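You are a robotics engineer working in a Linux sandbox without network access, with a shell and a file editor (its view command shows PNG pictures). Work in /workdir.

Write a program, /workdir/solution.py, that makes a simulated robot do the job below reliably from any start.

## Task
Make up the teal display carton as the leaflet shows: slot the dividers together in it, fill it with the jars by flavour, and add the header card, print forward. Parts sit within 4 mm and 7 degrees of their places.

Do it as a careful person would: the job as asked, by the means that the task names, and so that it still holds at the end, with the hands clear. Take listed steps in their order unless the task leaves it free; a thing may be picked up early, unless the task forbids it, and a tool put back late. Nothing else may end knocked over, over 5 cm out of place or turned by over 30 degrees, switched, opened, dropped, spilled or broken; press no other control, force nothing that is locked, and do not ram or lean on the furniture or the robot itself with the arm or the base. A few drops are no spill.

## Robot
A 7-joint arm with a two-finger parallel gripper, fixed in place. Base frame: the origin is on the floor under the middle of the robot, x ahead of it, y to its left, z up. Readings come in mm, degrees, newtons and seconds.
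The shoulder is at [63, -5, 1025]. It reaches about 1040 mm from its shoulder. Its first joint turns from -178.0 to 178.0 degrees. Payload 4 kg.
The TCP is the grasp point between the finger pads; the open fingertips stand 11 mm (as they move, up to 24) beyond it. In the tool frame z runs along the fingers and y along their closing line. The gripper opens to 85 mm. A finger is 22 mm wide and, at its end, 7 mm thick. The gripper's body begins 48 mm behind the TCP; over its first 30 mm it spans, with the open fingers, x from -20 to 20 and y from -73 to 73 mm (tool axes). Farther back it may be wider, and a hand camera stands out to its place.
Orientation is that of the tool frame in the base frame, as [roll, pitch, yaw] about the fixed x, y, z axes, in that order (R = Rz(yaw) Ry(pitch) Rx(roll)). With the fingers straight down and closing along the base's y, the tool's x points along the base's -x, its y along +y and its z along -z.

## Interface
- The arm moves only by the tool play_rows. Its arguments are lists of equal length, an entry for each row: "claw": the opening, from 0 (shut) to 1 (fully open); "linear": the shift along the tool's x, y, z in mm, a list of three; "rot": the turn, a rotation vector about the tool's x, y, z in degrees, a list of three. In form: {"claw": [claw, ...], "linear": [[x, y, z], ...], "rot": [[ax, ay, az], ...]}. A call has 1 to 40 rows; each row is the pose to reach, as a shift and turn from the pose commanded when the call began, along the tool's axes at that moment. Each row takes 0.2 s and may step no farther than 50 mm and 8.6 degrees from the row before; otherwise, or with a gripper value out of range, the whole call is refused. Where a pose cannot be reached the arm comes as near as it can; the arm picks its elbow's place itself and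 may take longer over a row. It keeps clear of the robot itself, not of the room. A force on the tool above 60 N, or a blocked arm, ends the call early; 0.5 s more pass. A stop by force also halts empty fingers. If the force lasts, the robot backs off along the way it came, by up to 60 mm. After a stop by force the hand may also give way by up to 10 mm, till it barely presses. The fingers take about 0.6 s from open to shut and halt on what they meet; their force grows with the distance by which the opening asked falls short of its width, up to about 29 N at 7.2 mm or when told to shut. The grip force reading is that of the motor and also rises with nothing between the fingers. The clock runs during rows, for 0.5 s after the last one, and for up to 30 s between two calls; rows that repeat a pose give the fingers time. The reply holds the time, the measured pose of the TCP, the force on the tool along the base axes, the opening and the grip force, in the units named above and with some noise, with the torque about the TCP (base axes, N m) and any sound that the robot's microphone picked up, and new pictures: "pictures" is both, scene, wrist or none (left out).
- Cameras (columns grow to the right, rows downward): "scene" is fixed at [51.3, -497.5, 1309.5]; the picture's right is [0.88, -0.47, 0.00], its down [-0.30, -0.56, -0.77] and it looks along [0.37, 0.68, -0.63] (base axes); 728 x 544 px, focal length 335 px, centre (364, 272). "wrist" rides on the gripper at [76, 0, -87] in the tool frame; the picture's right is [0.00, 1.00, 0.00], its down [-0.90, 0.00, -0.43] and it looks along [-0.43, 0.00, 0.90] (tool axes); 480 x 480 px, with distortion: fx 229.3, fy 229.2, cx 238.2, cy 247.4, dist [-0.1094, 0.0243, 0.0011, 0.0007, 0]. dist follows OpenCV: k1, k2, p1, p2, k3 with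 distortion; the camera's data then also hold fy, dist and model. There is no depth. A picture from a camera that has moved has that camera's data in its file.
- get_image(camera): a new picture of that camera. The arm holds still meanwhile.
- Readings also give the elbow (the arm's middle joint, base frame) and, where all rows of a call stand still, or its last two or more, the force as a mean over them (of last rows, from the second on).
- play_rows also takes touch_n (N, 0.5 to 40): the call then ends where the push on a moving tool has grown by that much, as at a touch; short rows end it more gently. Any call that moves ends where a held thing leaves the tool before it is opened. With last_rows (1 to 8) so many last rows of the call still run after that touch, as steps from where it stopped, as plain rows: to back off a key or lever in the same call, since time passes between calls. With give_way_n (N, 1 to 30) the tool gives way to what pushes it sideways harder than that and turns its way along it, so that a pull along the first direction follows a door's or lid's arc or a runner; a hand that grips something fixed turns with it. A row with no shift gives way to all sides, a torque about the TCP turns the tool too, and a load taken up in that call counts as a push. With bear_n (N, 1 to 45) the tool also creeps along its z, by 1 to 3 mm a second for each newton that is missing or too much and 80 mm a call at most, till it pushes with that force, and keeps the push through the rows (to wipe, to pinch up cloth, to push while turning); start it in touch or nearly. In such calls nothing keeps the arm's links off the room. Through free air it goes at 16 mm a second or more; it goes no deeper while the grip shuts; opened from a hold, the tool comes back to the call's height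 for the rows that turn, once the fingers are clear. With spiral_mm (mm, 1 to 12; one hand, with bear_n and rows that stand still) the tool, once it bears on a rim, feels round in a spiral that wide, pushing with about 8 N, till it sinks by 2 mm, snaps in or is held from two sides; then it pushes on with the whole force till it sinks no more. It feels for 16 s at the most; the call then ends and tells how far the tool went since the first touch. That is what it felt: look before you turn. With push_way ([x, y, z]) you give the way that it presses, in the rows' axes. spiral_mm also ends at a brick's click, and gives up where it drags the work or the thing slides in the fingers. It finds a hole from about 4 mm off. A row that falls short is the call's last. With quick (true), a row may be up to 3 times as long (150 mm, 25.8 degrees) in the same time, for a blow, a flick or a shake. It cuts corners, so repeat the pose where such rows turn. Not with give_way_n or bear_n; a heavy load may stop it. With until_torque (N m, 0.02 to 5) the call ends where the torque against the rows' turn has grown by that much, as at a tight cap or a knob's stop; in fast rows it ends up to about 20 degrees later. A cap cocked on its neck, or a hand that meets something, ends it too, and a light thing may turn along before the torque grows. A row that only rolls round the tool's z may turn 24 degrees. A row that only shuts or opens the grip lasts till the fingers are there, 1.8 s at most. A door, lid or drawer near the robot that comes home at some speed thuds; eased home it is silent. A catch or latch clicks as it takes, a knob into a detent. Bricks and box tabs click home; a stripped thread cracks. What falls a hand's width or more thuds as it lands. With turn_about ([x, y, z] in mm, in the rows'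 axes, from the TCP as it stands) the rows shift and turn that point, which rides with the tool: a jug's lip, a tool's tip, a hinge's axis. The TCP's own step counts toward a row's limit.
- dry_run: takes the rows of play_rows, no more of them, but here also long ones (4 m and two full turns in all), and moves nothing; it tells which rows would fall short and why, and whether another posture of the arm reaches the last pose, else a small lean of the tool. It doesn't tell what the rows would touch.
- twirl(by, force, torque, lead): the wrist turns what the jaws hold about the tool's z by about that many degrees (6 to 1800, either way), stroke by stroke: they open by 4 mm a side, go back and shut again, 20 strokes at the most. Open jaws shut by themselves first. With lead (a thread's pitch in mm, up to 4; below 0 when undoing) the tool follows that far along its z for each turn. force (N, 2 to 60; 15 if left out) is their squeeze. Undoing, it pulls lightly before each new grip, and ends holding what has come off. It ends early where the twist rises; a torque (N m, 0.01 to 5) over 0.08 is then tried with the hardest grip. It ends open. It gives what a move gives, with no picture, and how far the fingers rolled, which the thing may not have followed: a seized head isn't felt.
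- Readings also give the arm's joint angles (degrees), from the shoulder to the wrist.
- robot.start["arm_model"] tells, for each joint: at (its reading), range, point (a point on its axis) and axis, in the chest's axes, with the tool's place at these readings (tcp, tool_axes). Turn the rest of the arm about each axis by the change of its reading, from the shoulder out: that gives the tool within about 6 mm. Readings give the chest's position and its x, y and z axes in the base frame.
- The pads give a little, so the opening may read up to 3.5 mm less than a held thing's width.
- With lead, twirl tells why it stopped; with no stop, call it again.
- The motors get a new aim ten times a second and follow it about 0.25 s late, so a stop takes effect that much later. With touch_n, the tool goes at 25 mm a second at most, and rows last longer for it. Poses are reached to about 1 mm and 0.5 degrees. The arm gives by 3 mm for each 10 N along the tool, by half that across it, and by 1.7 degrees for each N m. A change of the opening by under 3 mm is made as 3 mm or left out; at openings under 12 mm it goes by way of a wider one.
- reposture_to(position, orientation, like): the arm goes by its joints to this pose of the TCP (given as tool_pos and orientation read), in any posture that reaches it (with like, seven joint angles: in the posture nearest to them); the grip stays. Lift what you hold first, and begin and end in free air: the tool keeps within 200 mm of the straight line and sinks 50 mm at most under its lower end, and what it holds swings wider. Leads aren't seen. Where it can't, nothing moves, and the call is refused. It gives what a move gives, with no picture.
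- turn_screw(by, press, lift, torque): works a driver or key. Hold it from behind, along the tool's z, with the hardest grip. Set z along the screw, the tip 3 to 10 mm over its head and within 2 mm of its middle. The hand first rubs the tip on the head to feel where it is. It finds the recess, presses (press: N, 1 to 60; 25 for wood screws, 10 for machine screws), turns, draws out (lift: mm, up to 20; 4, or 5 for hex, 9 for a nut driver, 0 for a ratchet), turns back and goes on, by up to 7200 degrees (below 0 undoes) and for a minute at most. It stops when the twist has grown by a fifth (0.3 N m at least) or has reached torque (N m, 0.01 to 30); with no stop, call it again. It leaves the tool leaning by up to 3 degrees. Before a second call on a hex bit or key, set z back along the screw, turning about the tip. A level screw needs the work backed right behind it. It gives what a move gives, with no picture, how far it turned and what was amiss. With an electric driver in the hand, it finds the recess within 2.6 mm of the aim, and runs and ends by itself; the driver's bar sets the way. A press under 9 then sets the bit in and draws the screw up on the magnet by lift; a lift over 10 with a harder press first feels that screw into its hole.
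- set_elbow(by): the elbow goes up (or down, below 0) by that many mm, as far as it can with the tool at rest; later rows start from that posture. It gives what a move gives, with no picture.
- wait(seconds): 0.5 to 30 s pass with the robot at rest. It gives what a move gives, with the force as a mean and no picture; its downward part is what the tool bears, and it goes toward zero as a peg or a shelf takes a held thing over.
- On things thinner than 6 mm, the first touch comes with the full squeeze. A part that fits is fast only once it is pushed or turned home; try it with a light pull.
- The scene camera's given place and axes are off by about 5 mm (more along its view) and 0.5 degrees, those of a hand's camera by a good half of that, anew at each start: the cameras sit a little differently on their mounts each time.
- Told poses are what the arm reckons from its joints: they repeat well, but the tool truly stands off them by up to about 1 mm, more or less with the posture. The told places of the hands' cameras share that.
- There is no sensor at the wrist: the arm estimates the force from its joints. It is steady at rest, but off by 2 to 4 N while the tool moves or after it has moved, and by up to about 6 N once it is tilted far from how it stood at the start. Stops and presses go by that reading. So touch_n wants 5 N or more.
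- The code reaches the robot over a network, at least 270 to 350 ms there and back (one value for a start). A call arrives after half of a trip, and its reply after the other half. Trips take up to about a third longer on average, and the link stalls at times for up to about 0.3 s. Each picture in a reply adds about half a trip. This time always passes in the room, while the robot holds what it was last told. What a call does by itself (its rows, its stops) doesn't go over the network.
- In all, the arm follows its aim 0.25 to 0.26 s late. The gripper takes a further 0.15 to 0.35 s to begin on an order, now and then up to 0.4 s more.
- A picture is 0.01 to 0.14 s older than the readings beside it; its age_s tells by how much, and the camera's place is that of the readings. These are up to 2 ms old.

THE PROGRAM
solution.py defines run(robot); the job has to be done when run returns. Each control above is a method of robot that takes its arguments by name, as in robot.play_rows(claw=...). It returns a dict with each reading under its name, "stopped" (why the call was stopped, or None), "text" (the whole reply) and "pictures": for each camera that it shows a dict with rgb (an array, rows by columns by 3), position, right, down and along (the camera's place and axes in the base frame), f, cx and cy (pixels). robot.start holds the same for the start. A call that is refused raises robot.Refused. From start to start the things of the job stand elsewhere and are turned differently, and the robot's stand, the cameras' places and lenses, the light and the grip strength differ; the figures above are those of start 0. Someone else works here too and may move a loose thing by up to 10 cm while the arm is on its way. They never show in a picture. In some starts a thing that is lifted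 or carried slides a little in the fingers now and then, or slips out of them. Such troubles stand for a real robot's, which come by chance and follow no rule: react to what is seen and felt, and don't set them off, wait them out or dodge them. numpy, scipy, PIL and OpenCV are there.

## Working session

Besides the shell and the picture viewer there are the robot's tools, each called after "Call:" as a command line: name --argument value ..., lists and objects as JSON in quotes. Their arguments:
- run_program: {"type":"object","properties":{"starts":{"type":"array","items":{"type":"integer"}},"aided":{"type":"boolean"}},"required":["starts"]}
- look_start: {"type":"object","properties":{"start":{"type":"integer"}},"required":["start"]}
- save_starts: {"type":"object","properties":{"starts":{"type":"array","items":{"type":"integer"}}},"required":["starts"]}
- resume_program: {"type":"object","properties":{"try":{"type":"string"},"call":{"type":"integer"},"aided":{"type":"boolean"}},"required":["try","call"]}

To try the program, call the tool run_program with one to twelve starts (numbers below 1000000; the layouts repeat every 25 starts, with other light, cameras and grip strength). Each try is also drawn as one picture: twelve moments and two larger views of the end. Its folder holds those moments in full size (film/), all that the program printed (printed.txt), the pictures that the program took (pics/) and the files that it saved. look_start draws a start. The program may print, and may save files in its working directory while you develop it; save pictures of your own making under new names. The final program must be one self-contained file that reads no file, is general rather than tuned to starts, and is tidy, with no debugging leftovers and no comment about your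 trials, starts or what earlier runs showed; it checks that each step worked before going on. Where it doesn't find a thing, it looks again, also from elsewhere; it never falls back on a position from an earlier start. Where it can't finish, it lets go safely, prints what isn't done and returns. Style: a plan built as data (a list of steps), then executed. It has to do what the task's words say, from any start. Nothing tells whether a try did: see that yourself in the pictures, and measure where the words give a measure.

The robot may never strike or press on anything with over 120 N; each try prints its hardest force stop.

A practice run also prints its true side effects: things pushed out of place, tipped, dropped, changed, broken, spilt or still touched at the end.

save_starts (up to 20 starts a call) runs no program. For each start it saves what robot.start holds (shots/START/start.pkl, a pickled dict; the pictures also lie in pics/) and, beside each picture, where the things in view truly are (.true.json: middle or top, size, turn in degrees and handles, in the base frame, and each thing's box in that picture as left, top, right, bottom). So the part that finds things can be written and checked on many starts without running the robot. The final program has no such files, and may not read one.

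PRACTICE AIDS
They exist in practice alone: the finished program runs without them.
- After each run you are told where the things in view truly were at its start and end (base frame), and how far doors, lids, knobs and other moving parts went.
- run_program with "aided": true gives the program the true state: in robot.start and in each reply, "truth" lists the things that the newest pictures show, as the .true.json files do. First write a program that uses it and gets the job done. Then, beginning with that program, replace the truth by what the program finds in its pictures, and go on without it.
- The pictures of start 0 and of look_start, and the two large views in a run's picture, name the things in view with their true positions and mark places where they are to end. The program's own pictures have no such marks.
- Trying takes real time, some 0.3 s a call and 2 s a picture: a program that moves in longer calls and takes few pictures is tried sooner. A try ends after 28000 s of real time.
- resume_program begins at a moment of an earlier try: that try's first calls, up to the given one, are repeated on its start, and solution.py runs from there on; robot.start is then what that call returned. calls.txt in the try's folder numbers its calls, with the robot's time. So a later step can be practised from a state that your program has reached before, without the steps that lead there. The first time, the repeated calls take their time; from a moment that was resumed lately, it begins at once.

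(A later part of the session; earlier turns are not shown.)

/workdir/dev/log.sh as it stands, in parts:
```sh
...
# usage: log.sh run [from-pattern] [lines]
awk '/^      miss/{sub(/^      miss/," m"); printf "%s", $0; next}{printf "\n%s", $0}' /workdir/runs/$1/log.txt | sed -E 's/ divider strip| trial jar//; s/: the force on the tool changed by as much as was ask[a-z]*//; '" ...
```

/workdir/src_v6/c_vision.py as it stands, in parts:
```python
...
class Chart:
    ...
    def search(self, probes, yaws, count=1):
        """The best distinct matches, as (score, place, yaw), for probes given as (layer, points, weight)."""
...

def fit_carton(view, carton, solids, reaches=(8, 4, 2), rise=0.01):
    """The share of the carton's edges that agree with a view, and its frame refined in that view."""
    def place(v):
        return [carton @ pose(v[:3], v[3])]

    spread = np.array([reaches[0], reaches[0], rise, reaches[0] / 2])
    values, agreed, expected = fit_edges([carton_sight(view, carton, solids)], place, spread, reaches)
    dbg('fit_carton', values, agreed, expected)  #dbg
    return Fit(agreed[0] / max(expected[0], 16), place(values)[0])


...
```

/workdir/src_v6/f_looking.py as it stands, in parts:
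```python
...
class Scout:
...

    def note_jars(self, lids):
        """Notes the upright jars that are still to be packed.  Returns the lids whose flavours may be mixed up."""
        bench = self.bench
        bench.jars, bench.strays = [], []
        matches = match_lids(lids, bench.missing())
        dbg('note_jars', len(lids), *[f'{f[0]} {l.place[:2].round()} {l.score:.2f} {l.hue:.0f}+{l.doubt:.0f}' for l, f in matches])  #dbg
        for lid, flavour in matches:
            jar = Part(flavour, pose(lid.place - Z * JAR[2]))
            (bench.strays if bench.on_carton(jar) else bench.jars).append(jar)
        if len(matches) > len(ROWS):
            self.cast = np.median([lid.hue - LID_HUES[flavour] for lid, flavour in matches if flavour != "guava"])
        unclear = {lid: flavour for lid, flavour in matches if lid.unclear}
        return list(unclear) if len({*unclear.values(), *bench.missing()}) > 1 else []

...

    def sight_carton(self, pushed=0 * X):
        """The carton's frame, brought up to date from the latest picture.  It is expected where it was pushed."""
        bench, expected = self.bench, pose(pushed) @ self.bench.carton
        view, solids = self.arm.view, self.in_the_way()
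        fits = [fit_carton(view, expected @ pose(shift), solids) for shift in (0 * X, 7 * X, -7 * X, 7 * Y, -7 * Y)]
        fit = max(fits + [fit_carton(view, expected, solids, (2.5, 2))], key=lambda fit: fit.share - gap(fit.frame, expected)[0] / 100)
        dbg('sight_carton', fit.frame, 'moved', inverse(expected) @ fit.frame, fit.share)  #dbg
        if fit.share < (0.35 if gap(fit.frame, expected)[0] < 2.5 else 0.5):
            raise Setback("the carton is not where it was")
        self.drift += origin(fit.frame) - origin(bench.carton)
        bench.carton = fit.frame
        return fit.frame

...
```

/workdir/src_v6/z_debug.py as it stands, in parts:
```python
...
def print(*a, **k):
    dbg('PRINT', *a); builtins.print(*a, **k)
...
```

Call:
run_program --starts '[404,614,207,111,18,20,620,318,202,11,5,628]' --aided true

```text
start 404: the program ran to its end; ended at 915 s after 208 calls; force stops 0; side effects: none; picture: runs/037_start404/film.png
truly, at the start (base frame, mm): display carton middle [613.0, -155.0, 767.0], turned 137.0 degrees; brown divider strip middle [732.0, 22.0, 771.0], turned -129.0 degrees; white divider strip middle [796.0, -29.0, 771.0], turned -129.0 degrees; brown divider strip middle [764.0, -4.0, 771.0], turned -129.0 degrees; white divider strip middle [828.0, -55.0, 771.0], turned -129.0 degrees; header card middle [858.0, -79.0, 821.0], turned -129.0 degrees; orange trial jar middle [680.0, 127.0, 782.0], turned 172.0 degrees; orange trial jar middle [502.0, -64.0, 782.0], turned 118.0 degrees; orange trial jar middle [438.0, -302.0, 782.0], turned -36.0 degrees; lemon trial jar middle [534.0, 27.0, 782.0], turned -34.0 degrees; lemon trial jar middle [399.0, -230.0, 782.0], turned 135.0 degrees; lemon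 trial jar middle [540.0, -383.0, 782.0], turned 117.0 degrees; guava trial jar middle [608.0, 86.0, 782.0], turned -52.0 degrees; guava trial jar middle [398.0, -102.0, 782.0], turned 3.0 degrees; guava trial jar middle [342.0, -177.0, 782.0], turned -93.0 degrees
truly, at the end (base frame, mm): display carton middle [632.0, -167.0, 767.0], turned 137.0 degrees; brown divider strip middle [615.0, -185.0, 769.0], turned 137.0 degrees; white divider strip middle [656.0, -184.0, 769.0], turned -133.0 degrees; brown divider strip middle [654.0, -144.0, 769.0], turned 137.0 degrees; white divider strip middle [614.0, -145.0, 769.0], turned -133.0 degrees; header card middle [573.0, -230.0, 819.0], turned 137.0 degrees; orange trial jar middle [637.0, -244.0, 786.0], turned 141.0 degrees; orange trial jar middle [717.0, -161.0, 786.0], turned -172.0 degrees; orange trial jar middle [678.0, -203.0, 786.0], turned -27.0 degrees; lemon trial jar middle [636.0, -164.0, 786.0], turned -82.0 degrees; lemon trial jar middle [675.0, -122.0, 786.0], turned 147.0 degrees; lemon trial jar middle [597.0, -206.0, 786.0], turned 136.0 degrees; guava trial jar middle [556.0, -167.0, 786.0], turned -89.0 degrees; guava trial jar middle [595.0, -125.0, 786.0], turned -145.0 degrees; guava trial jar middle [633.0, -83.0, 786.0], turned 129.0 degrees; drink mix display leaflet middle [787.0, -403.0, 873.0], turned -130.0 degrees
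Could not slot in the back brown divider: the brown card did not go in
Could not slot in the front brown divider: the brown card has slipped out of the fingers
Could not slot in the front brown divider: the brown card has fallen where it cannot be picked up
The display is made up.

start 614: the program ran to its end; ended at 842 s after 195 calls; force stops 0; side effects: none; picture: runs/037_start614/film.png
truly, at the start (base frame, mm): display carton middle [618.0, -184.0, 767.0], turned -47.0 degrees; brown divider strip middle [749.0, 38.0, 771.0], turned -150.0 degrees; white divider strip middle [790.0, -33.0, 771.0], turned -150.0 degrees; brown divider strip middle [769.0, 3.0, 771.0], turned -150.0 degrees; white divider strip middle [811.0, -68.0, 771.0], turned -150.0 degrees; header card middle [830.0, -102.0, 821.0], turned -150.0 degrees; orange trial jar middle [682.0, 114.0, 782.0], turned 126.0 degrees; orange trial jar middle [469.0, -30.0, 782.0], turned -37.0 degrees; orange trial jar middle [520.0, -303.0, 782.0], turned -48.0 degrees; lemon trial jar middle [556.0, 3.0, 782.0], turned -46.0 degrees; lemon trial jar middle [387.0, -223.0, 782.0], turned -10.0 degrees; lemon trial jar middle [471.0, -354.0, 782.0], turned 127.0 degrees; guava trial jar middle [625.0, 44.0, 782.0], turned -56.0 degrees; guava trial jar middle [458.0, -121.0, 782.0], turned -45.0 degrees; guava trial jar middle [371.0, -130.0, 782.0], turned 135.0 degrees
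truly, at the end (base frame, mm): display carton middle [629.0, -189.0, 767.0], turned -46.0 degrees; brown divider strip middle [646.0, -171.0, 769.0], turned 135.0 degrees; white divider strip middle [606.0, -171.0, 769.0], turned -135.0 degrees; brown divider strip middle [605.0, -212.0, 769.0], turned 134.0 degrees; white divider strip middle [646.0, -212.0, 769.0], turned -135.0 degrees; header card middle [691.0, -129.0, 819.0], turned -46.0 degrees; orange trial jar middle [629.0, -111.0, 786.0], turned 109.0 degrees; orange trial jar middle [545.0, -191.0, 786.0], turned -90.0 degrees; orange trial jar middle [586.0, -151.0, 786.0], turned -11.0 degrees; lemon trial jar middle [627.0, -191.0, 786.0], turned -86.0 degrees; lemon trial jar middle [585.0, -232.0, 786.0], turned -41.0 degrees; lemon trial jar middle [667.0, -153.0, 786.0], turned 112.0 degrees; guava trial jar middle [707.0, -192.0, 786.0], turned -72.0 degrees; guava trial jar middle [668.0, -231.0, 786.0], turned 38.0 degrees; guava trial jar middle [624.0, -272.0, 786.0], turned 79.0 degrees; drink mix display leaflet middle [796.0, -426.0, 873.0], turned -138.0 degrees
Could not set the header aside to make room for the hand: the header card did not go in
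Could not set the header aside to make room for the hand: the header card has slipped out of the fingers
Could not set the header aside to make room for the hand: the header card has fallen where it cannot be picked up
The display is made up.

start 207: the program ran to its end; ended at 927 s after 210 calls; force stops 0; side effects: none; picture: runs/037_start207/film.png
truly, at the start (base frame, mm): display carton middle [716.0, -69.0, 767.0], turned 179.0 degrees; brown divider strip middle [619.0, 152.0, 771.0], turned -91.0 degrees; white divider strip middle [701.0, 151.0, 771.0], turned -91.0 degrees; brown divider strip middle [660.0, 152.0, 771.0], turned -91.0 degrees; white divider strip middle [742.0, 151.0, 771.0], turned -91.0 degrees; header card middle [781.0, 150.0, 821.0], turned -91.0 degrees; orange trial jar middle [592.0, 331.0, 782.0], turned 126.0 degrees; orange trial jar middle [505.0, -43.0, 782.0], turned 93.0 degrees; orange trial jar middle [630.0, -210.0, 782.0], turned 15.0 degrees; lemon trial jar middle [507.0, 45.0, 782.0], turned -23.0 degrees; lemon trial jar middle [527.0, -241.0, 782.0], turned 102.0 degrees; lemon trial jar middle [760.0, -222.0, 782.0], turned 10.0 degrees; guava trial jar middle [549.0, 161.0, 782.0], turned 13.0 degrees; guava trial jar middle [452.0, -116.0, 782.0], turned 105.0 degrees; guava trial jar middle [443.0, -208.0, 782.0], turned 176.0 degrees
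truly, at the end (base frame, mm): display carton middle [730.0, -78.0, 767.0], turned 179.0 degrees; brown divider strip middle [729.0, -102.0, 769.0], turned 179.0 degrees; white divider strip middle [758.0, -74.0, 769.0], turned 89.0 degrees; brown divider strip middle [730.0, -45.0, 769.0], turned 179.0 degrees; white divider strip middle [701.0, -73.0, 769.0], turned 89.0 degrees; header card middle [728.0, -163.0, 819.0], turned 179.0 degrees; orange trial jar middle [787.0, -132.0, 786.0], turned 77.0 degrees; orange trial jar middle [788.0, -18.0, 786.0], turned -10.0 degrees; orange trial jar middle [787.0, -76.0, 786.0], turned -38.0 degrees; lemon trial jar middle [731.0, -18.0, 786.0], turned -129.0 degrees; lemon trial jar middle [730.0, -131.0, 786.0], turned 148.0 degrees; lemon trial jar middle [730.0, -74.0, 786.0], turned -15.0 degrees; guava trial jar middle [673.0, -131.0, 786.0], turned 15.0 degrees; guava trial jar middle [673.0, -17.0, 786.0], turned 140.0 degrees; guava trial jar middle [673.0, -74.0, 786.0], turned 100.0 degrees; drink mix display leaflet middle [961.0, -68.0, 873.0], turned -86.0 degrees
Could not set the header aside to make room for the hand: the header card did not go in
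Could not put the lemon jar in the back row: the lemon jar has slipped out of the fingers
The display is made up.

start 111: the program ran to its end; ended at 894 s after 207 calls; force stops 0; side effects: none; picture: runs/037_start111/film.png
truly, at the start (base frame, mm): display carton middle [609.0, -184.0, 767.0], turned -138.0 degrees; brown divider strip middle [734.0, 3.0, 771.0], turned -144.0 degrees; white divider strip middle [782.0, -64.0, 771.0], turned -144.0 degrees; brown divider strip middle [758.0, -30.0, 771.0], turned -144.0 degrees; white divider strip middle [806.0, -97.0, 771.0], turned -144.0 degrees; header card middle [829.0, -129.0, 821.0], turned -144.0 degrees; orange trial jar middle [759.0, 116.0, 782.0], turned -62.0 degrees; orange trial jar middle [488.0, -42.0, 782.0], turned -50.0 degrees; orange trial jar middle [456.0, -329.0, 782.0], turned -43.0 degrees; lemon trial jar middle [526.0, 37.0, 782.0], turned -32.0 degrees; lemon trial jar middle [394.0, -281.0, 782.0], turned -67.0 degrees; lemon trial jar middle [535.0, -393.0, 782.0], turned 2.0 degrees; guava trial jar middle [637.0, 43.0, 782.0], turned -22.0 degrees; guava trial jar middle [350.0, -96.0, 782.0], turned -156.0 degrees; guava trial jar middle [306.0, -231.0, 782.0], turned 169.0 degrees; slotted block middle [784.0, -66.0, 751.0], turned -144.0 degrees
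truly, at the end (base frame, mm): display carton middle [621.0, -181.0, 767.0], turned -139.0 degrees; brown divider strip middle [637.0, -199.0, 769.0], turned -139.0 degrees; white divider strip middle [639.0, -159.0, 769.0], turned 131.0 degrees; brown divider strip middle [599.0, -156.0, 769.0], turned -139.0 degrees; white divider strip middle [596.0, -196.0, 769.0], turned 131.0 degrees; header card middle [678.0, -246.0, 819.0], turned -139.0 degrees; orange trial jar middle [699.0, -184.0, 786.0], turned -91.0 degrees; orange trial jar middle [625.0, -97.0, 786.0], turned -16.0 degrees; orange trial jar middle [662.0, -140.0, 786.0], turned -44.0 degrees; lemon trial jar middle [618.0, -178.0, 786.0], turned 4.0 degrees; lemon trial jar middle [581.0, -135.0, 786.0], turned 28.0 degrees; lemon trial jar middle [656.0, -221.0, 786.0], turned 46.0 degrees; guava trial jar middle [613.0, -258.0, 786.0], turned -18.0 degrees; guava trial jar middle [539.0, -173.0, 786.0], turned 130.0 degrees; guava trial jar middle [576.0, -216.0, 786.0], turned 126.0 degrees; drink mix display leaflet middle [857.0, -337.0, 873.0], turned -141.0 degrees
Could not put the orange jar in the front row: the orange jar has slipped out of the fingers
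The display is made up.

start 18: the program ran to its end; ended at 436 s after 92 calls; force stops 0; side effects: none; picture: runs/037_start18/film.png
truly, at the start (base frame, mm): display carton middle [634.0, -240.0, 767.0], turned -147.0 degrees; brown divider strip middle [743.0, 46.0, 771.0], turned -149.0 degrees; white divider strip middle [786.0, -24.0, 771.0], turned -149.0 degrees; brown divider strip middle [765.0, 11.0, 771.0], turned -149.0 degrees; white divider strip middle [807.0, -59.0, 771.0], turned -149.0 degrees; header card middle [828.0, -92.0, 821.0], turned -149.0 degrees; orange trial jar middle [721.0, 159.0, 782.0], turned -55.0 degrees; orange trial jar middle [512.0, -63.0, 782.0], turned -56.0 degrees; orange trial jar middle [461.0, -291.0, 782.0], turned 153.0 degrees; lemon trial jar middle [565.0, -1.0, 782.0], turned -62.0 degrees; lemon trial jar middle [357.0, -261.0, 782.0], turned -43.0 degrees; lemon trial jar middle [492.0, -380.0, 782.0], turned -39.0 degrees; guava trial jar middle [639.0, 46.0, 782.0], turned 28.0 degrees; guava trial jar middle [448.0, -119.0, 782.0], turned 9.0 degrees; guava trial jar middle [414.0, -219.0, 782.0], turned -49.0 degrees; slotted block middle [787.0, -26.0, 751.0], turned -149.0 degrees
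truly, at the end (base frame, mm): display carton middle [659.0, -224.0, 767.0], turned -146.0 degrees; brown divider strip middle [755.0, 32.0, 763.0], turned -149.0 degrees; white divider strip middle [789.0, -27.0, 771.0], turned -149.0 degrees; brown divider strip middle [767.0, 8.0, 771.0], turned -149.0 degrees; white divider strip middle [810.0, -62.0, 771.0], turned -149.0 degrees; header card middle [829.0, -94.0, 821.0], turned -149.0 degrees; orange trial jar middle [721.0, 159.0, 782.0], turned -55.0 degrees; orange trial jar middle [512.0, -63.0, 782.0], turned -56.0 degrees; orange trial jar middle [461.0, -291.0, 782.0], turned 153.0 degrees; lemon trial jar middle [565.0, -1.0, 782.0], turned -62.0 degrees; lemon trial jar middle [357.0, -261.0, 782.0], turned -43.0 degrees; lemon trial jar middle [492.0, -380.0, 782.0], turned -39.0 degrees; guava trial jar middle [639.0, 46.0, 782.0], turned 28.0 degrees; guava trial jar middle [448.0, -119.0, 782.0], turned 9.0 degrees; guava trial jar middle [414.0, -219.0, 782.0], turned -49.0 degrees; slotted block middle [790.0, -30.0, 751.0], turned -149.0 degrees
Could not slot in the back brown divider: the brown card did not go in
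Could not slot in the back brown divider: the brown card sits askew in the fingers
Could not slot in the back brown divider: the brown card sits askew in the fingers
Could not slot in the back brown divider: the brown card sits askew in the fingers
Could not slot in the back brown divider: the brown card sits askew in the fingers
Could not slot in the back brown divider: the brown card sits askew in the fingers
Could not slot in the back brown divider: the brown card sits askew in the fingers
Could not slot in the back brown divider: the brown card sits askew in the fingers
Could not slot in the back brown divider: the brown card did not go in
Not done: slot in the back brown divider; slot in the front brown divider; bring the header within reach; slot in the left white divider; set the header aside to make room for the hand; slot in the right white divider; put the orange jar in the back row; put the lemon jar in the back row; put the guava jar in the back row; put the orange jar in the middle row; put the lemon jar in the middle row; put the guava jar in the middle row; put the orange jar in the front row; put the lemon jar in the front row; put the guava jar in the front row; check the jars; bring the header's slot within reach; add the header card, print forward; put the carton back; check the display

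start 20: the program ran to its end; ended at 837 s after 196 calls; force stops 0; side effects: none; picture: runs/037_start20/film.png
truly, at the start (base frame, mm): display carton middle [623.0, -149.0, 767.0], turned -150.0 degrees; brown divider strip middle [757.0, 101.0, 771.0], turned -155.0 degrees; white divider strip middle [792.0, 27.0, 771.0], turned -155.0 degrees; brown divider strip middle [774.0, 64.0, 771.0], turned -155.0 degrees; white divider strip middle [809.0, -10.0, 771.0], turned -155.0 degrees; header card middle [826.0, -46.0, 821.0], turned -155.0 degrees; orange trial jar middle [702.0, 211.0, 782.0], turned -137.0 degrees; orange trial jar middle [518.0, -3.0, 782.0], turned -85.0 degrees; orange trial jar middle [494.0, -261.0, 782.0], turned -21.0 degrees; lemon trial jar middle [585.0, 72.0, 782.0], turned -48.0 degrees; lemon trial jar middle [432.0, -196.0, 782.0], turned -74.0 degrees; lemon trial jar middle [563.0, -321.0, 782.0], turned -77.0 degrees; guava trial jar middle [652.0, 115.0, 782.0], turned -27.0 degrees; guava trial jar middle [451.0, -57.0, 782.0], turned 62.0 degrees; guava trial jar middle [366.0, -137.0, 782.0], turned 86.0 degrees
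truly, at the end (base frame, mm): display carton middle [640.0, -153.0, 767.0], turned -150.0 degrees; brown divider strip middle [653.0, -174.0, 769.0], turned -150.0 degrees; white divider strip middle [663.0, -135.0, 769.0], turned 120.0 degrees; brown divider strip middle [624.0, -125.0, 769.0], turned -150.0 degrees; white divider strip middle [614.0, -163.0, 769.0], turned 120.0 degrees; header card middle [683.0, -228.0, 819.0], turned -150.0 degrees; orange trial jar middle [716.0, -171.0, 786.0], turned -172.0 degrees; orange trial jar middle [660.0, -73.0, 786.0], turned -58.0 degrees; orange trial jar middle [689.0, -122.0, 786.0], turned 23.0 degrees; lemon trial jar middle [639.0, -151.0, 786.0], turned -53.0 degrees; lemon trial jar middle [610.0, -102.0, 786.0], turned -118.0 degrees; lemon trial jar middle [666.0, -199.0, 786.0], turned -54.0 degrees; guava trial jar middle [617.0, -228.0, 786.0], turned -45.0 degrees; guava trial jar middle [588.0, -179.0, 786.0], turned -13.0 degrees; guava trial jar middle [560.0, -128.0, 786.0], turned 11.0 degrees; drink mix display leaflet middle [797.0, -318.0, 873.0], turned -136.0 degrees
Could not put the orange jar in the middle row: the orange jar has slipped out of the fingers
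The display is made up.

start 620: the program ran to its end; ended at 935 s after 214 calls; force stops 0; side effects: none; picture: runs/037_start620/film.png
truly, at the start (base frame, mm): display carton middle [623.0, -149.0, 767.0], turned -150.0 degrees; brown divider strip middle [757.0, 101.0, 771.0], turned -155.0 degrees; white divider strip middle [792.0, 27.0, 771.0], turned -155.0 degrees; brown divider strip middle [774.0, 64.0, 771.0], turned -155.0 degrees; white divider strip middle [809.0, -10.0, 771.0], turned -155.0 degrees; header card middle [826.0, -46.0, 821.0], turned -155.0 degrees; orange trial jar middle [702.0, 211.0, 782.0], turned -137.0 degrees; orange trial jar middle [518.0, -3.0, 782.0], turned -85.0 degrees; orange trial jar middle [494.0, -261.0, 782.0], turned -21.0 degrees; lemon trial jar middle [585.0, 72.0, 782.0], turned -48.0 degrees; lemon trial jar middle [432.0, -196.0, 782.0], turned -74.0 degrees; lemon trial jar middle [563.0, -321.0, 782.0], turned -77.0 degrees; guava trial jar middle [652.0, 115.0, 782.0], turned -27.0 degrees; guava trial jar middle [451.0, -57.0, 782.0], turned 62.0 degrees; guava trial jar middle [366.0, -137.0, 782.0], turned 86.0 degrees
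truly, at the end (base frame, mm): display carton middle [645.0, -141.0, 767.0], turned -153.0 degrees; brown divider strip middle [656.0, -162.0, 769.0], turned -153.0 degrees; white divider strip middle [669.0, -124.0, 769.0], turned 117.0 degrees; brown divider strip middle [631.0, -111.0, 769.0], turned -153.0 degrees; white divider strip middle [618.0, -149.0, 769.0], turned 117.0 degrees; header card middle [683.0, -217.0, 819.0], turned -153.0 degrees; orange trial jar middle [722.0, -163.0, 786.0], turned -164.0 degrees; orange trial jar middle [669.0, -61.0, 786.0], turned -61.0 degrees; orange trial jar middle [695.0, -112.0, 786.0], turned 13.0 degrees; lemon trial jar middle [644.0, -138.0, 786.0], turned -56.0 degrees; lemon trial jar middle [617.0, -86.0, 786.0], turned -122.0 degrees; lemon trial jar middle [670.0, -189.0, 786.0], turned -58.0 degrees; guava trial jar middle [618.0, -215.0, 786.0], turned -48.0 degrees; guava trial jar middle [591.0, -162.0, 786.0], turned -16.0 degrees; guava trial jar middle [566.0, -111.0, 786.0], turned 7.0 degrees; drink mix display leaflet middle [797.0, -318.0, 873.0], turned -136.0 degrees
Could not slot in the front brown divider: the brown card did not go in
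Could not set the header aside to make room for the hand: the header card has slipped out of the fingers
The display is made up.

start 318: the program ran to its end; ended at 556 s after 129 calls; force stops 0; side effects: none; picture: runs/037_start318/film.png
truly, at the start (base frame, mm): display carton middle [634.0, -240.0, 767.0], turned -147.0 degrees; brown divider strip middle [743.0, 46.0, 771.0], turned -149.0 degrees; white divider strip middle [786.0, -24.0, 771.0], turned -149.0 degrees; brown divider strip middle [765.0, 11.0, 771.0], turned -149.0 degrees; white divider strip middle [807.0, -59.0, 771.0], turned -149.0 degrees; header card middle [828.0, -92.0, 821.0], turned -149.0 degrees; orange trial jar middle [721.0, 159.0, 782.0], turned -55.0 degrees; orange trial jar middle [512.0, -63.0, 782.0], turned -56.0 degrees; orange trial jar middle [461.0, -291.0, 782.0], turned 153.0 degrees; lemon trial jar middle [565.0, -1.0, 782.0], turned -62.0 degrees; lemon trial jar middle [357.0, -261.0, 782.0], turned -43.0 degrees; lemon trial jar middle [492.0, -380.0, 782.0], turned -39.0 degrees; guava trial jar middle [639.0, 46.0, 782.0], turned 28.0 degrees; guava trial jar middle [448.0, -119.0, 782.0], turned 9.0 degrees; guava trial jar middle [414.0, -219.0, 782.0], turned -49.0 degrees; slotted block middle [787.0, -26.0, 751.0], turned -149.0 degrees
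truly, at the end (base frame, mm): display carton middle [657.0, -243.0, 767.0], turned -148.0 degrees; brown divider strip middle [666.0, -266.0, 794.0], turned -149.0 degrees; white divider strip middle [356.0, -257.0, 849.0], turned 139.0 degrees; brown divider strip middle [640.0, -215.0, 769.0], turned -148.0 degrees; white divider strip middle [810.0, -63.0, 771.0], turned -148.0 degrees; header card middle [830.0, -94.0, 821.0], turned -148.0 degrees; orange trial jar middle [512.0, -63.0, 782.0], turned -56.0 degrees; orange trial jar middle [461.0, -291.0, 782.0], turned 153.0 degrees; lemon trial jar middle [565.0, -1.0, 782.0], turned -62.0 degrees; lemon trial jar middle [357.0, -261.0, 782.0], turned -43.0 degrees; lemon trial jar middle [492.0, -380.0, 782.0], turned -39.0 degrees; guava trial jar middle [639.0, 46.0, 782.0], turned 28.0 degrees; guava trial jar middle [448.0, -119.0, 782.0], turned 9.0 degrees; guava trial jar middle [414.0, -219.0, 782.0], turned -49.0 degrees
Could not slot in the back brown divider: the brown card did not go in
Could not slot in the back brown divider: the hand did not get where it should
Could not slot in the left white divider: the white card did not go in
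Could not slot in the left white divider: the white card sits askew in the fingers
Could not slot in the left white divider: the white card sits askew in the fingers
Could not slot in the left white divider: the white card sits askew in the fingers
Could not slot in the left white divider: the white card sits askew in the fingers
Could not slot in the left white divider: the white card sits askew in the fingers
Could not slot in the left white divider: the white card sits askew in the fingers
Could not slot in the left white divider: the white card sits askew in the fingers
Could not slot in the left white divider: the white card sits askew in the fingers
Not done: slot in the left white divider; set the header aside to make room for the hand; slot in the right white divider; put the orange jar in the back row; put the lemon jar in the back row; put the guava jar in the back row; put the orange jar in the middle row; put the lemon jar in the middle row; put the guava jar in the middle row; put the orange jar in the front row; put the lemon jar in the front row; put the guava jar in the front row; check the jars; bring the header's slot within reach; add the header card, print forward; put the carton back; check the display

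start 202: the program ran to its end; ended at 500 s after 115 calls; force stops 0; side effects: none; picture: runs/037_start202/film.png
truly, at the start (base frame, mm): display carton middle [565.0, -240.0, 767.0], turned -131.0 degrees; brown divider strip middle [745.0, -4.0, 771.0], turned -158.0 degrees; white divider strip middle [775.0, -80.0, 771.0], turned -158.0 degrees; brown divider strip middle [760.0, -42.0, 771.0], turned -158.0 degrees; white divider strip middle [790.0, -119.0, 771.0], turned -158.0 degrees; header card middle [805.0, -155.0, 821.0], turned -158.0 degrees; orange trial jar middle [711.0, 93.0, 782.0], turned -47.0 degrees; orange trial jar middle [461.0, -86.0, 782.0], turned -54.0 degrees; orange trial jar middle [366.0, -365.0, 782.0], turned 70.0 degrees; lemon trial jar middle [529.0, -32.0, 782.0], turned -37.0 degrees; lemon trial jar middle [364.0, -248.0, 782.0], turned 112.0 degrees; lemon trial jar middle [497.0, -418.0, 782.0], turned 70.0 degrees; guava trial jar middle [581.0, 48.0, 782.0], turned -119.0 degrees; guava trial jar middle [334.0, -160.0, 782.0], turned 84.0 degrees; guava trial jar middle [271.0, -225.0, 782.0], turned 115.0 degrees
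truly, at the end (base frame, mm): display carton middle [576.0, -234.0, 767.0], turned -130.0 degrees; brown divider strip middle [595.0, -250.0, 769.0], turned -130.0 degrees; white divider strip middle [591.0, -210.0, 769.0], turned 141.0 degrees; brown divider strip middle [551.0, -214.0, 769.0], turned -130.0 degrees; white divider strip middle [331.0, -158.0, 849.0], turned 150.0 degrees; header card middle [743.0, -10.0, 821.0], turned -156.0 degrees; orange trial jar middle [711.0, 93.0, 782.0], turned -47.0 degrees; orange trial jar middle [461.0, -86.0, 782.0], turned -54.0 degrees; orange trial jar middle [366.0, -365.0, 782.0], turned 70.0 degrees; lemon trial jar middle [529.0, -32.0, 782.0], turned -37.0 degrees; lemon trial jar middle [364.0, -248.0, 782.0], turned 112.0 degrees; lemon trial jar middle [497.0, -418.0, 782.0], turned 70.0 degrees; guava trial jar middle [581.0, 48.0, 782.0], turned -119.0 degrees; guava trial jar middle [334.0, -160.0, 782.0], turned 84.0 degrees; guava trial jar middle [271.0, -225.0, 782.0], turned 115.0 degrees
Could not slot in the back brown divider: the brown card has slipped out of the fingers
Could not slot in the right white divider: the white card did not go in
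Could not slot in the right white divider: the place for the white card is out of reach
Could not slot in the right white divider: the place for the white card is out of reach
Could not slot in the right white divider: the place for the white card is out of reach
Could not slot in the right white divider: the place for the white card is out of reach
Could not slot in the right white divider: the place for the white card is out of reach
Could not slot in the right white divider: the place for the white card is out of reach
Could not slot in the right white divider: the place for the white card is out of reach
Could not slot in the right white divider: the place for the white card is out of reach
Not done: slot in the right white divider; put the orange jar in the back row; put the lemon jar in the back row; put the guava jar in the back row; put the orange jar in the middle row; put the lemon jar in the middle row; put the guava jar in the middle row; put the orange jar in the front row; put the lemon jar in the front row; put the guava jar in the front row; check the jars; bring the header's slot within reach; add the header card, print forward; put the carton back; check the display

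start 11: the program ran to its end; ended at 804 s after 184 calls; force stops 0; side effects: none; picture: runs/037_start11/film.png
truly, at the start (base frame, mm): display carton middle [609.0, -184.0, 767.0], turned -138.0 degrees; brown divider strip middle [734.0, 3.0, 771.0], turned -144.0 degrees; white divider strip middle [782.0, -64.0, 771.0], turned -144.0 degrees; brown divider strip middle [758.0, -30.0, 771.0], turned -144.0 degrees; white divider strip middle [806.0, -97.0, 771.0], turned -144.0 degrees; header card middle [829.0, -129.0, 821.0], turned -144.0 degrees; orange trial jar middle [759.0, 116.0, 782.0], turned -62.0 degrees; orange trial jar middle [488.0, -42.0, 782.0], turned -50.0 degrees; orange trial jar middle [456.0, -329.0, 782.0], turned -43.0 degrees; lemon trial jar middle [526.0, 37.0, 782.0], turned -32.0 degrees; lemon trial jar middle [394.0, -281.0, 782.0], turned -67.0 degrees; lemon trial jar middle [535.0, -393.0, 782.0], turned 2.0 degrees; guava trial jar middle [637.0, 43.0, 782.0], turned -22.0 degrees; guava trial jar middle [350.0, -96.0, 782.0], turned -156.0 degrees; guava trial jar middle [306.0, -231.0, 782.0], turned 169.0 degrees
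truly, at the end (base frame, mm): display carton middle [622.0, -181.0, 767.0], turned -138.0 degrees; brown divider strip middle [638.0, -199.0, 769.0], turned -138.0 degrees; white divider strip middle [640.0, -160.0, 769.0], turned 132.0 degrees; brown divider strip middle [600.0, -157.0, 769.0], turned -138.0 degrees; white divider strip middle [598.0, -197.0, 769.0], turned 132.0 degrees; header card middle [679.0, -246.0, 819.0], turned -138.0 degrees; orange trial jar middle [700.0, -184.0, 786.0], turned -90.0 degrees; orange trial jar middle [623.0, -98.0, 786.0], turned -110.0 degrees; orange trial jar middle [662.0, -141.0, 786.0], turned -43.0 degrees; lemon trial jar middle [619.0, -180.0, 786.0], turned 6.0 degrees; lemon trial jar middle [583.0, -137.0, 786.0], turned -90.0 degrees; lemon trial jar middle [658.0, -220.0, 786.0], turned 48.0 degrees; guava trial jar middle [616.0, -260.0, 786.0], turned -18.0 degrees; guava trial jar middle [538.0, -175.0, 786.0], turned 131.0 degrees; guava trial jar middle [577.0, -218.0, 786.0], turned 125.0 degrees; drink mix display leaflet middle [857.0, -337.0, 873.0], turned -141.0 degrees
The display is made up.

start 5: the program ran to its end; ended at 411 s after 93 calls; force stops 0; side effects: none; picture: runs/037_start5/film.png
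truly, at the start (base frame, mm): display carton middle [623.0, 327.0, 767.0], turned -44.0 degrees; brown divider strip middle [413.0, 461.0, 771.0], turned -39.0 degrees; white divider strip middle [465.0, 524.0, 771.0], turned -39.0 degrees; brown divider strip middle [439.0, 492.0, 771.0], turned -39.0 degrees; white divider strip middle [491.0, 556.0, 771.0], turned -39.0 degrees; header card middle [516.0, 586.0, 821.0], turned -39.0 degrees; orange trial jar middle [329.0, 604.0, 782.0], turned -29.0 degrees; orange trial jar middle [491.0, 220.0, 782.0], turned 22.0 degrees; orange trial jar middle [774.0, 232.0, 782.0], turned -145.0 degrees; lemon trial jar middle [425.0, 284.0, 782.0], turned 51.0 degrees; lemon trial jar middle [652.0, 159.0, 782.0], turned 45.0 degrees; lemon trial jar middle [840.0, 285.0, 782.0], turned 47.0 degrees; guava trial jar middle [344.0, 338.0, 782.0], turned 149.0 degrees; guava trial jar middle [562.0, 180.0, 782.0], turned 33.0 degrees; guava trial jar middle [626.0, 71.0, 782.0], turned -140.0 degrees; wing nut middle [205.0, 658.0, 749.0], turned -25.0 degrees
truly, at the end (base frame, mm): display carton middle [627.0, 322.0, 767.0], turned -44.0 degrees; brown divider strip middle [419.0, 465.0, 787.0], turned -39.0 degrees; white divider strip middle [466.0, 527.0, 771.0], turned -40.0 degrees; brown divider strip middle [440.0, 495.0, 771.0], turned -40.0 degrees; white divider strip middle [493.0, 558.0, 771.0], turned -40.0 degrees; header card middle [516.0, 587.0, 821.0], turned -40.0 degrees; orange trial jar middle [329.0, 604.0, 782.0], turned -29.0 degrees; orange trial jar middle [491.0, 220.0, 782.0], turned 22.0 degrees; orange trial jar middle [774.0, 232.0, 782.0], turned -145.0 degrees; lemon trial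 jar middle [425.0, 284.0, 782.0], turned 51.0 degrees; lemon trial jar middle [652.0, 159.0, 782.0], turned 45.0 degrees; lemon trial jar middle [840.0, 285.0, 782.0], turned 47.0 degrees; guava trial jar middle [344.0, 338.0, 782.0], turned 149.0 degrees; guava trial jar middle [562.0, 180.0, 782.0], turned 33.0 degrees; guava trial jar middle [626.0, 71.0, 782.0], turned -140.0 degrees; slotted block middle [468.0, 529.0, 751.0], turned -40.0 degrees
Could not slot in the back brown divider: the brown card did not go in
Could not slot in the back brown divider: the brown card sits askew in the fingers
Could not slot in the back brown divider: the brown card has slipped out of the fingers
Could not slot in the back brown divider: the brown card has fallen where it cannot be picked up
Could not slot in the back brown divider: the brown card has fallen where it cannot be picked up
Could not slot in the back brown divider: the brown card has fallen where it cannot be picked up
Could not slot in the back brown divider: the brown card has fallen where it cannot be picked up
Could not slot in the back brown divider: the brown card has fallen where it cannot be picked up
Could not slot in the back brown divider: the brown card has fallen where it cannot be picked up
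Not done: slot in the back brown divider; slot in the front brown divider; bring the header within reach; slot in the left white divider; set the header aside to make room for the hand; slot in the right white divider; put the orange jar in the back row; put the lemon jar in the back row; put the guava jar in the back row; put the orange jar in the middle row; put the lemon jar in the middle row; put the guava jar in the middle row; put the orange jar in the front row; put the lemon jar in the front row; put the guava jar in the front row; check the jars; bring the header's slot within reach; add the header card, print forward; put the carton back; check the display

start 628: the program ran to its end; ended at 866 s after 202 calls; force stops 0; side effects: none; picture: runs/037_start628/film.png
truly, at the start (base frame, mm): display carton middle [673.0, -199.0, 767.0], turned -93.0 degrees; brown divider strip middle [583.0, 28.0, 771.0], turned -89.0 degrees; white divider strip middle [665.0, 29.0, 771.0], turned -89.0 degrees; brown divider strip middle [624.0, 28.0, 771.0], turned -89.0 degrees; white divider strip middle [706.0, 29.0, 771.0], turned -89.0 degrees; header card middle [745.0, 29.0, 821.0], turned -89.0 degrees; orange trial jar middle [637.0, 195.0, 782.0], turned 75.0 degrees; orange trial jar middle [507.0, -191.0, 782.0], turned -83.0 degrees; orange trial jar middle [670.0, -366.0, 782.0], turned 82.0 degrees; lemon trial jar middle [516.0, -113.0, 782.0], turned 24.0 degrees; lemon trial jar middle [583.0, -348.0, 782.0], turned -112.0 degrees; lemon trial jar middle [812.0, -363.0, 782.0], turned 58.0 degrees; guava trial jar middle [501.0, -12.0, 782.0], turned 5.0 degrees; guava trial jar middle [498.0, -282.0, 782.0], turned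 74.0 degrees; guava trial jar middle [506.0, -365.0, 782.0], turned 79.0 degrees; slotted block middle [668.0, 29.0, 751.0], turned -89.0 degrees
truly, at the end (base frame, mm): display carton middle [669.0, -200.0, 767.0], turned -94.0 degrees; brown divider strip middle [694.0, -202.0, 769.0], turned 86.0 degrees; white divider strip middle [667.0, -171.0, 769.0], turned 175.0 degrees; brown divider strip middle [636.0, -197.0, 769.0], turned 86.0 degrees; white divider strip middle [663.0, -228.0, 769.0], turned 176.0 degrees; header card middle [755.0, -207.0, 819.0], turned -94.0 degrees; orange trial jar middle [669.0, -144.0, 786.0], turned 52.0 degrees; orange trial jar middle [612.0, -138.0, 786.0], turned -36.0 degrees; orange trial jar middle [727.0, -147.0, 786.0], turned 100.0 degrees; lemon trial jar middle [667.0, -199.0, 786.0], turned 34.0 degrees; lemon trial jar middle [724.0, -205.0, 786.0], turned -119.0 degrees; lemon trial jar middle [608.0, -194.0, 786.0], turned 128.0 degrees; guava trial jar middle [604.0, -251.0, 786.0], turned -5.0 degrees; guava trial jar middle [660.0, -256.0, 786.0], turned 124.0 degrees; guava trial jar middle [719.0, -261.0, 786.0], turned 61.0 degrees; slotted block middle [666.0, 26.0, 751.0], turned -91.0 degrees
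The display is made up.
```

```bash
cd /workdir && cat > dev/cl.py <<'E'
import sys,re
# condensed log: cl.py run pattern nlines [kinds]
L=open(f'/workdir/runs/{sys.argv[1]}/log.txt').read().splitlines(); kinds=sys.argv[4].split(',') if len(sys.argv)>4 else ['brown','white','header','carton']
i=next(k for k,l in enumerate(L) if re.search(sys.argv[2],l)); out=[]
for l in L[i:]:
    s=l.strip()
    if s.startswith('TRUE'):
        k=[k for k in kinds if k in s]
        if k and out:
            v=[round(float(x)) for x in re.findall(r'-?\d[\d.]*',s)]
            if v[2] not in (771,769,821) or v[4:]>[3]: out[-1]+=f' |{k[0][0]} '+' '.join(map(str,v))
    elif s.startswith('#'):
        m=re.match(r'(#\d+) (\w+) (\d+) (\w*) ?t\d+ \[(.*?)\] F \[(.*?)\] op ([\d.]+) q \[.*?\] ?(.*)',s)
        if m: out.append(f"{m[1]} {m[3]}{m[4]} "+' '.join(f'{float(x):.0f}' for x in m[5].split())+' F '+' '.join(f'{float(x):.0f}' for x in m[6].split())+f' o{float(m[7]):.1f} '+m[8].replace('stopped in row ','stop')[:22].split(': the force')[0])
    elif not s.startswith(('miss','fit_carton','note_jars','sight_carton')): out.append(s[:110].replace('PRINT Could not ','!'))
print('\n'.join(out[:int(sys.argv[3])]))
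E
python3 dev/cl.py 037_start18 "grasp brown" 52
```

```text
grasp brown card 2.90
#17 5 743 45 824 F 1 0 0 o2.9  |b 744 46 803 -148 0
#18 23P 646 -262 873 F -0 -1 0 o2.9  |b 647 -261 851 -147 0
HELD brown <646.1 -261.8 850.7|-147.3 0.0 0.0>
#19 25T 644 -259 841 F 1 1 2 o2.9 stop25 |c 634 -241 767 -147 0 |b 645 -258 819 -147 0
squared -0.20
#20 4P 644 -259 850 F -0 0 1 o2.9  |b 644 -258 828 -147 0
fit_card 0.41 -0.06 [32] [34]
#21 40T 651 -272 838 F 1 1 -1 o2.9  |b 651 -272 817 -140 4
#22 40T 656 -268 838 F 1 0 -0 o2.9  |c 636 -238 767 -147 0 |b 656 -268 817 -140 4
#23 9TP 653 -257 840 F 0 -0 1 o2.9  |c 638 -238 767 -147 0 |b 653 -257 818 -147 3
fed 0.40
along -0.42
#24 40T 653 -257 838 F 0 1 1 o2.9  |c 639 -237 767 -147 0 |b 653 -256 816 -148 3
#25 40T 652 -257 838 F 0 1 2 o2.9  |b 650 -258 794 -148 18
#26 40T 652 -257 837 F 1 1 -0 o2.9  |c 638 -236 767 -147 0 |b 650 -258 793 -148 17
#27 40T 653 -258 837 F 1 1 2 o2.9  |b 651 -259 793 -147 17
#28 21T 652 -258 836 F 1 3 9 o2.9  |c 638 -237 767 -147 0 |b 650 -258 793 -147 17
fed 8.80
slot_in short brown 45.90
#29 4P 651 -259 846 F 0 2 2 o2.9  |b 650 -259 803 -147 16
wedged 0.83 0.41 9.96
#30 2 651 -259 863 F 1 1 1 o2.9  |b 650 -259 820 -147 16
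!slot in the back brown divider: the brown card did not go in
#31 22P 744 45 844 F 0 0 5 o2.9  |b 743 46 801 -148 14
HELD brown <744.3 45.3 821.9|-148.2 -0.6 -0.0>
#32 25T 745 40 828 F -0 0 2 o3.2 stop17 |b 745 40 785 -148 14
squared 19.50
#33 3P 745 40 838 F 1 0 0 o3.2  |b 744 41 794 -148 14
fit_card 0.16 0.31 [40] [42]
#34 22P 651 -259 892 F 0 0 2 o2.9  |b 650 -259 849 -147 14
HELD brown <651.2 -259.4 850.3|-147.1 0.1 -0.1>
#35 24T 648 -254 850 F 0 -0 2 o2.9  |c 641 -235 767 -147 0 |b 647 -253 807 -147 14
squared -9.90
#36 4P 648 -254 870 F 1 -0 0 o2.9  |b 647 -254 826 -147 14
!slot in the back brown divider: the brown card sits askew in the fingers
#37 22P 742 46 860 F 2 1 1 o2.9  |b 741 46 817 -148 14
HELD brown <742.0 45.4 818.6|-148.3 0.3 -0.1>
#38 25T 747 40 842 F 1 1 4 o2.9 stop21 |b 746 41 799 -148 12 |h 829 -94 821 -149 4
squared 13.80
#39 3P 746 40 851 F 1 1 1 o2.9  |b 745 41 808 -148 13 |h 828 -94 821 -149 4
fit_card 0.03 0.20 [42] [46]
#40 22P 648 -258 907 F 2 1 1 o2.9  |b 647 -258 864 -148 14
HELD brown <648.0 -258.3 851.8|-147.3 0.6 -0.0>
#41 25T 649 -252 865 F 2 2 1 o2.9  |b 648 -252 822 -148 14
squared -9.00
#42 4P 649 -252 884 F 2 0 0 o2.9  |b 648 -252 841 -148 14
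!slot in the back brown divider: the brown card sits askew in the fingers
#43 22P 741 46 874 F 0 0 1 o2.9  |b 741 46 831 -149 13
HELD brown <741.8 45.3 818.8|-148.4 -0.0 -0.2>
#44 25T 747 39 841 F -2 1 12 o2.9  |b 747 40 798 -149 12
squared -0.90
```

```bash
cd /workdir && python3 dev/cl.py 037_start5 "grasp brown" 44
```

```text
grasp brown card 2.80
#17 5 412 461 824 F 0 -1 -1 o2.8  |b 413 460 803 -39 0
#18 36P 640 345 873 F 0 -0 -0 o2.8  |b 640 345 851 137 0
HELD brown <640.1 344.6 850.4|136.6 -0.0 0.2>
#19 24T 643 348 840 F -0 1 2 o2.8 stop24 |b 643 348 819 136 0
squared -0.50
#20 4P 643 347 850 F -0 -0 0 o2.8  |b 643 347 829 136 0
fit_card 0.53 0.11 [31] [32]
#21 40T 630 337 838 F 0 0 -2 o2.8  |b 629 338 817 144 3
#22 40T 635 333 838 F 0 -1 1 o2.8  |c 626 325 767 -44 0 |b 634 334 817 144 3
#23 9TP 645 339 839 F 1 -1 1 o2.8  |c 626 324 767 -44 0 |b 644 340 818 136 3
fed 1.40
along -1.18
#24 40T 645 340 838 F -1 -2 0 o2.8  |b 641 344 794 136 18
#25 40T 645 340 837 F -1 -1 2 o2.8  |b 641 344 794 136 17
#26 40T 645 340 837 F -1 -2 -0 o2.8  |b 642 343 793 136 17
#27 40T 645 340 836 F 0 -0 4 o3.2 
#28 21T 644 340 836 F -0 -2 10 o2.8  |c 625 324 767 -44 0 |b 641 343 793 136 17
fed 10.40
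slot_in short brown 46.00
#29 4P 643 341 845 F -0 0 0 o2.8  |b 640 344 802 136 17
wedged 0.90 0.32 13.33
#30 2 643 341 863 F 1 1 -0 o2.8  |b 640 344 819 136 17
!slot in the back brown divider: the brown card did not go in
#31 36P 411 460 841 F 1 0 0 o2.8  |b 415 458 797 -40 16
HELD brown <411.5 460.6 818.9|-39.4 -0.3 0.2>
#32 25T 420 462 825 F -0 -2 0 o3.2 stop17 |b 420 460 783 -39 9
squared 17.30
#33 3P 421 462 836 F 2 1 1 o3.2  |b 421 460 794 -39 9 |h 516 587 821 -40 4
fit_card -0.84 0.14 [38] [38]
#34 36P 642 341 890 F 0 -0 -1 o2.8  |b 641 342 842 136 9
HELD brown <641.7 341.5 850.7|136.5 0.1 -0.0>
#35 25T 646 345 853 F 0 -2 7 o2.8  |c 627 322 767 -44 0 |b 644 346 805 136 10
squared -4.60
#36 4P 645 345 862 F 0 -1 1 o2.8  |b 643 346 814 136 11
!slot in the back brown divider: the brown card sits askew in the fingers
#37 36P 411 461 858 F -0 -1 1 o2.8  |b 413 460 809 -40 11
HELD brown <411.0 460.6 818.8|-39.5 0.2 0.3>
#38 25T 415 466 835 F 1 -1 3 o0.0 stop16: the held thing |b 418 465 787 -39 0
!slot in the back brown divider: the brown card has slipped out of the fingers
#39 7 415 466 1070 F 1 -2 -0 o0.0  |b 419 465 787 -39 0
#40 0 302 318 1090 F 1 -0 -0 o0.0 
#41 9P 502 189 1089 F 1 -2 -0 o0.0 
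note_carton <627.0 322.1 739.4|-43.6 -0.0 0.0> 0.88
```

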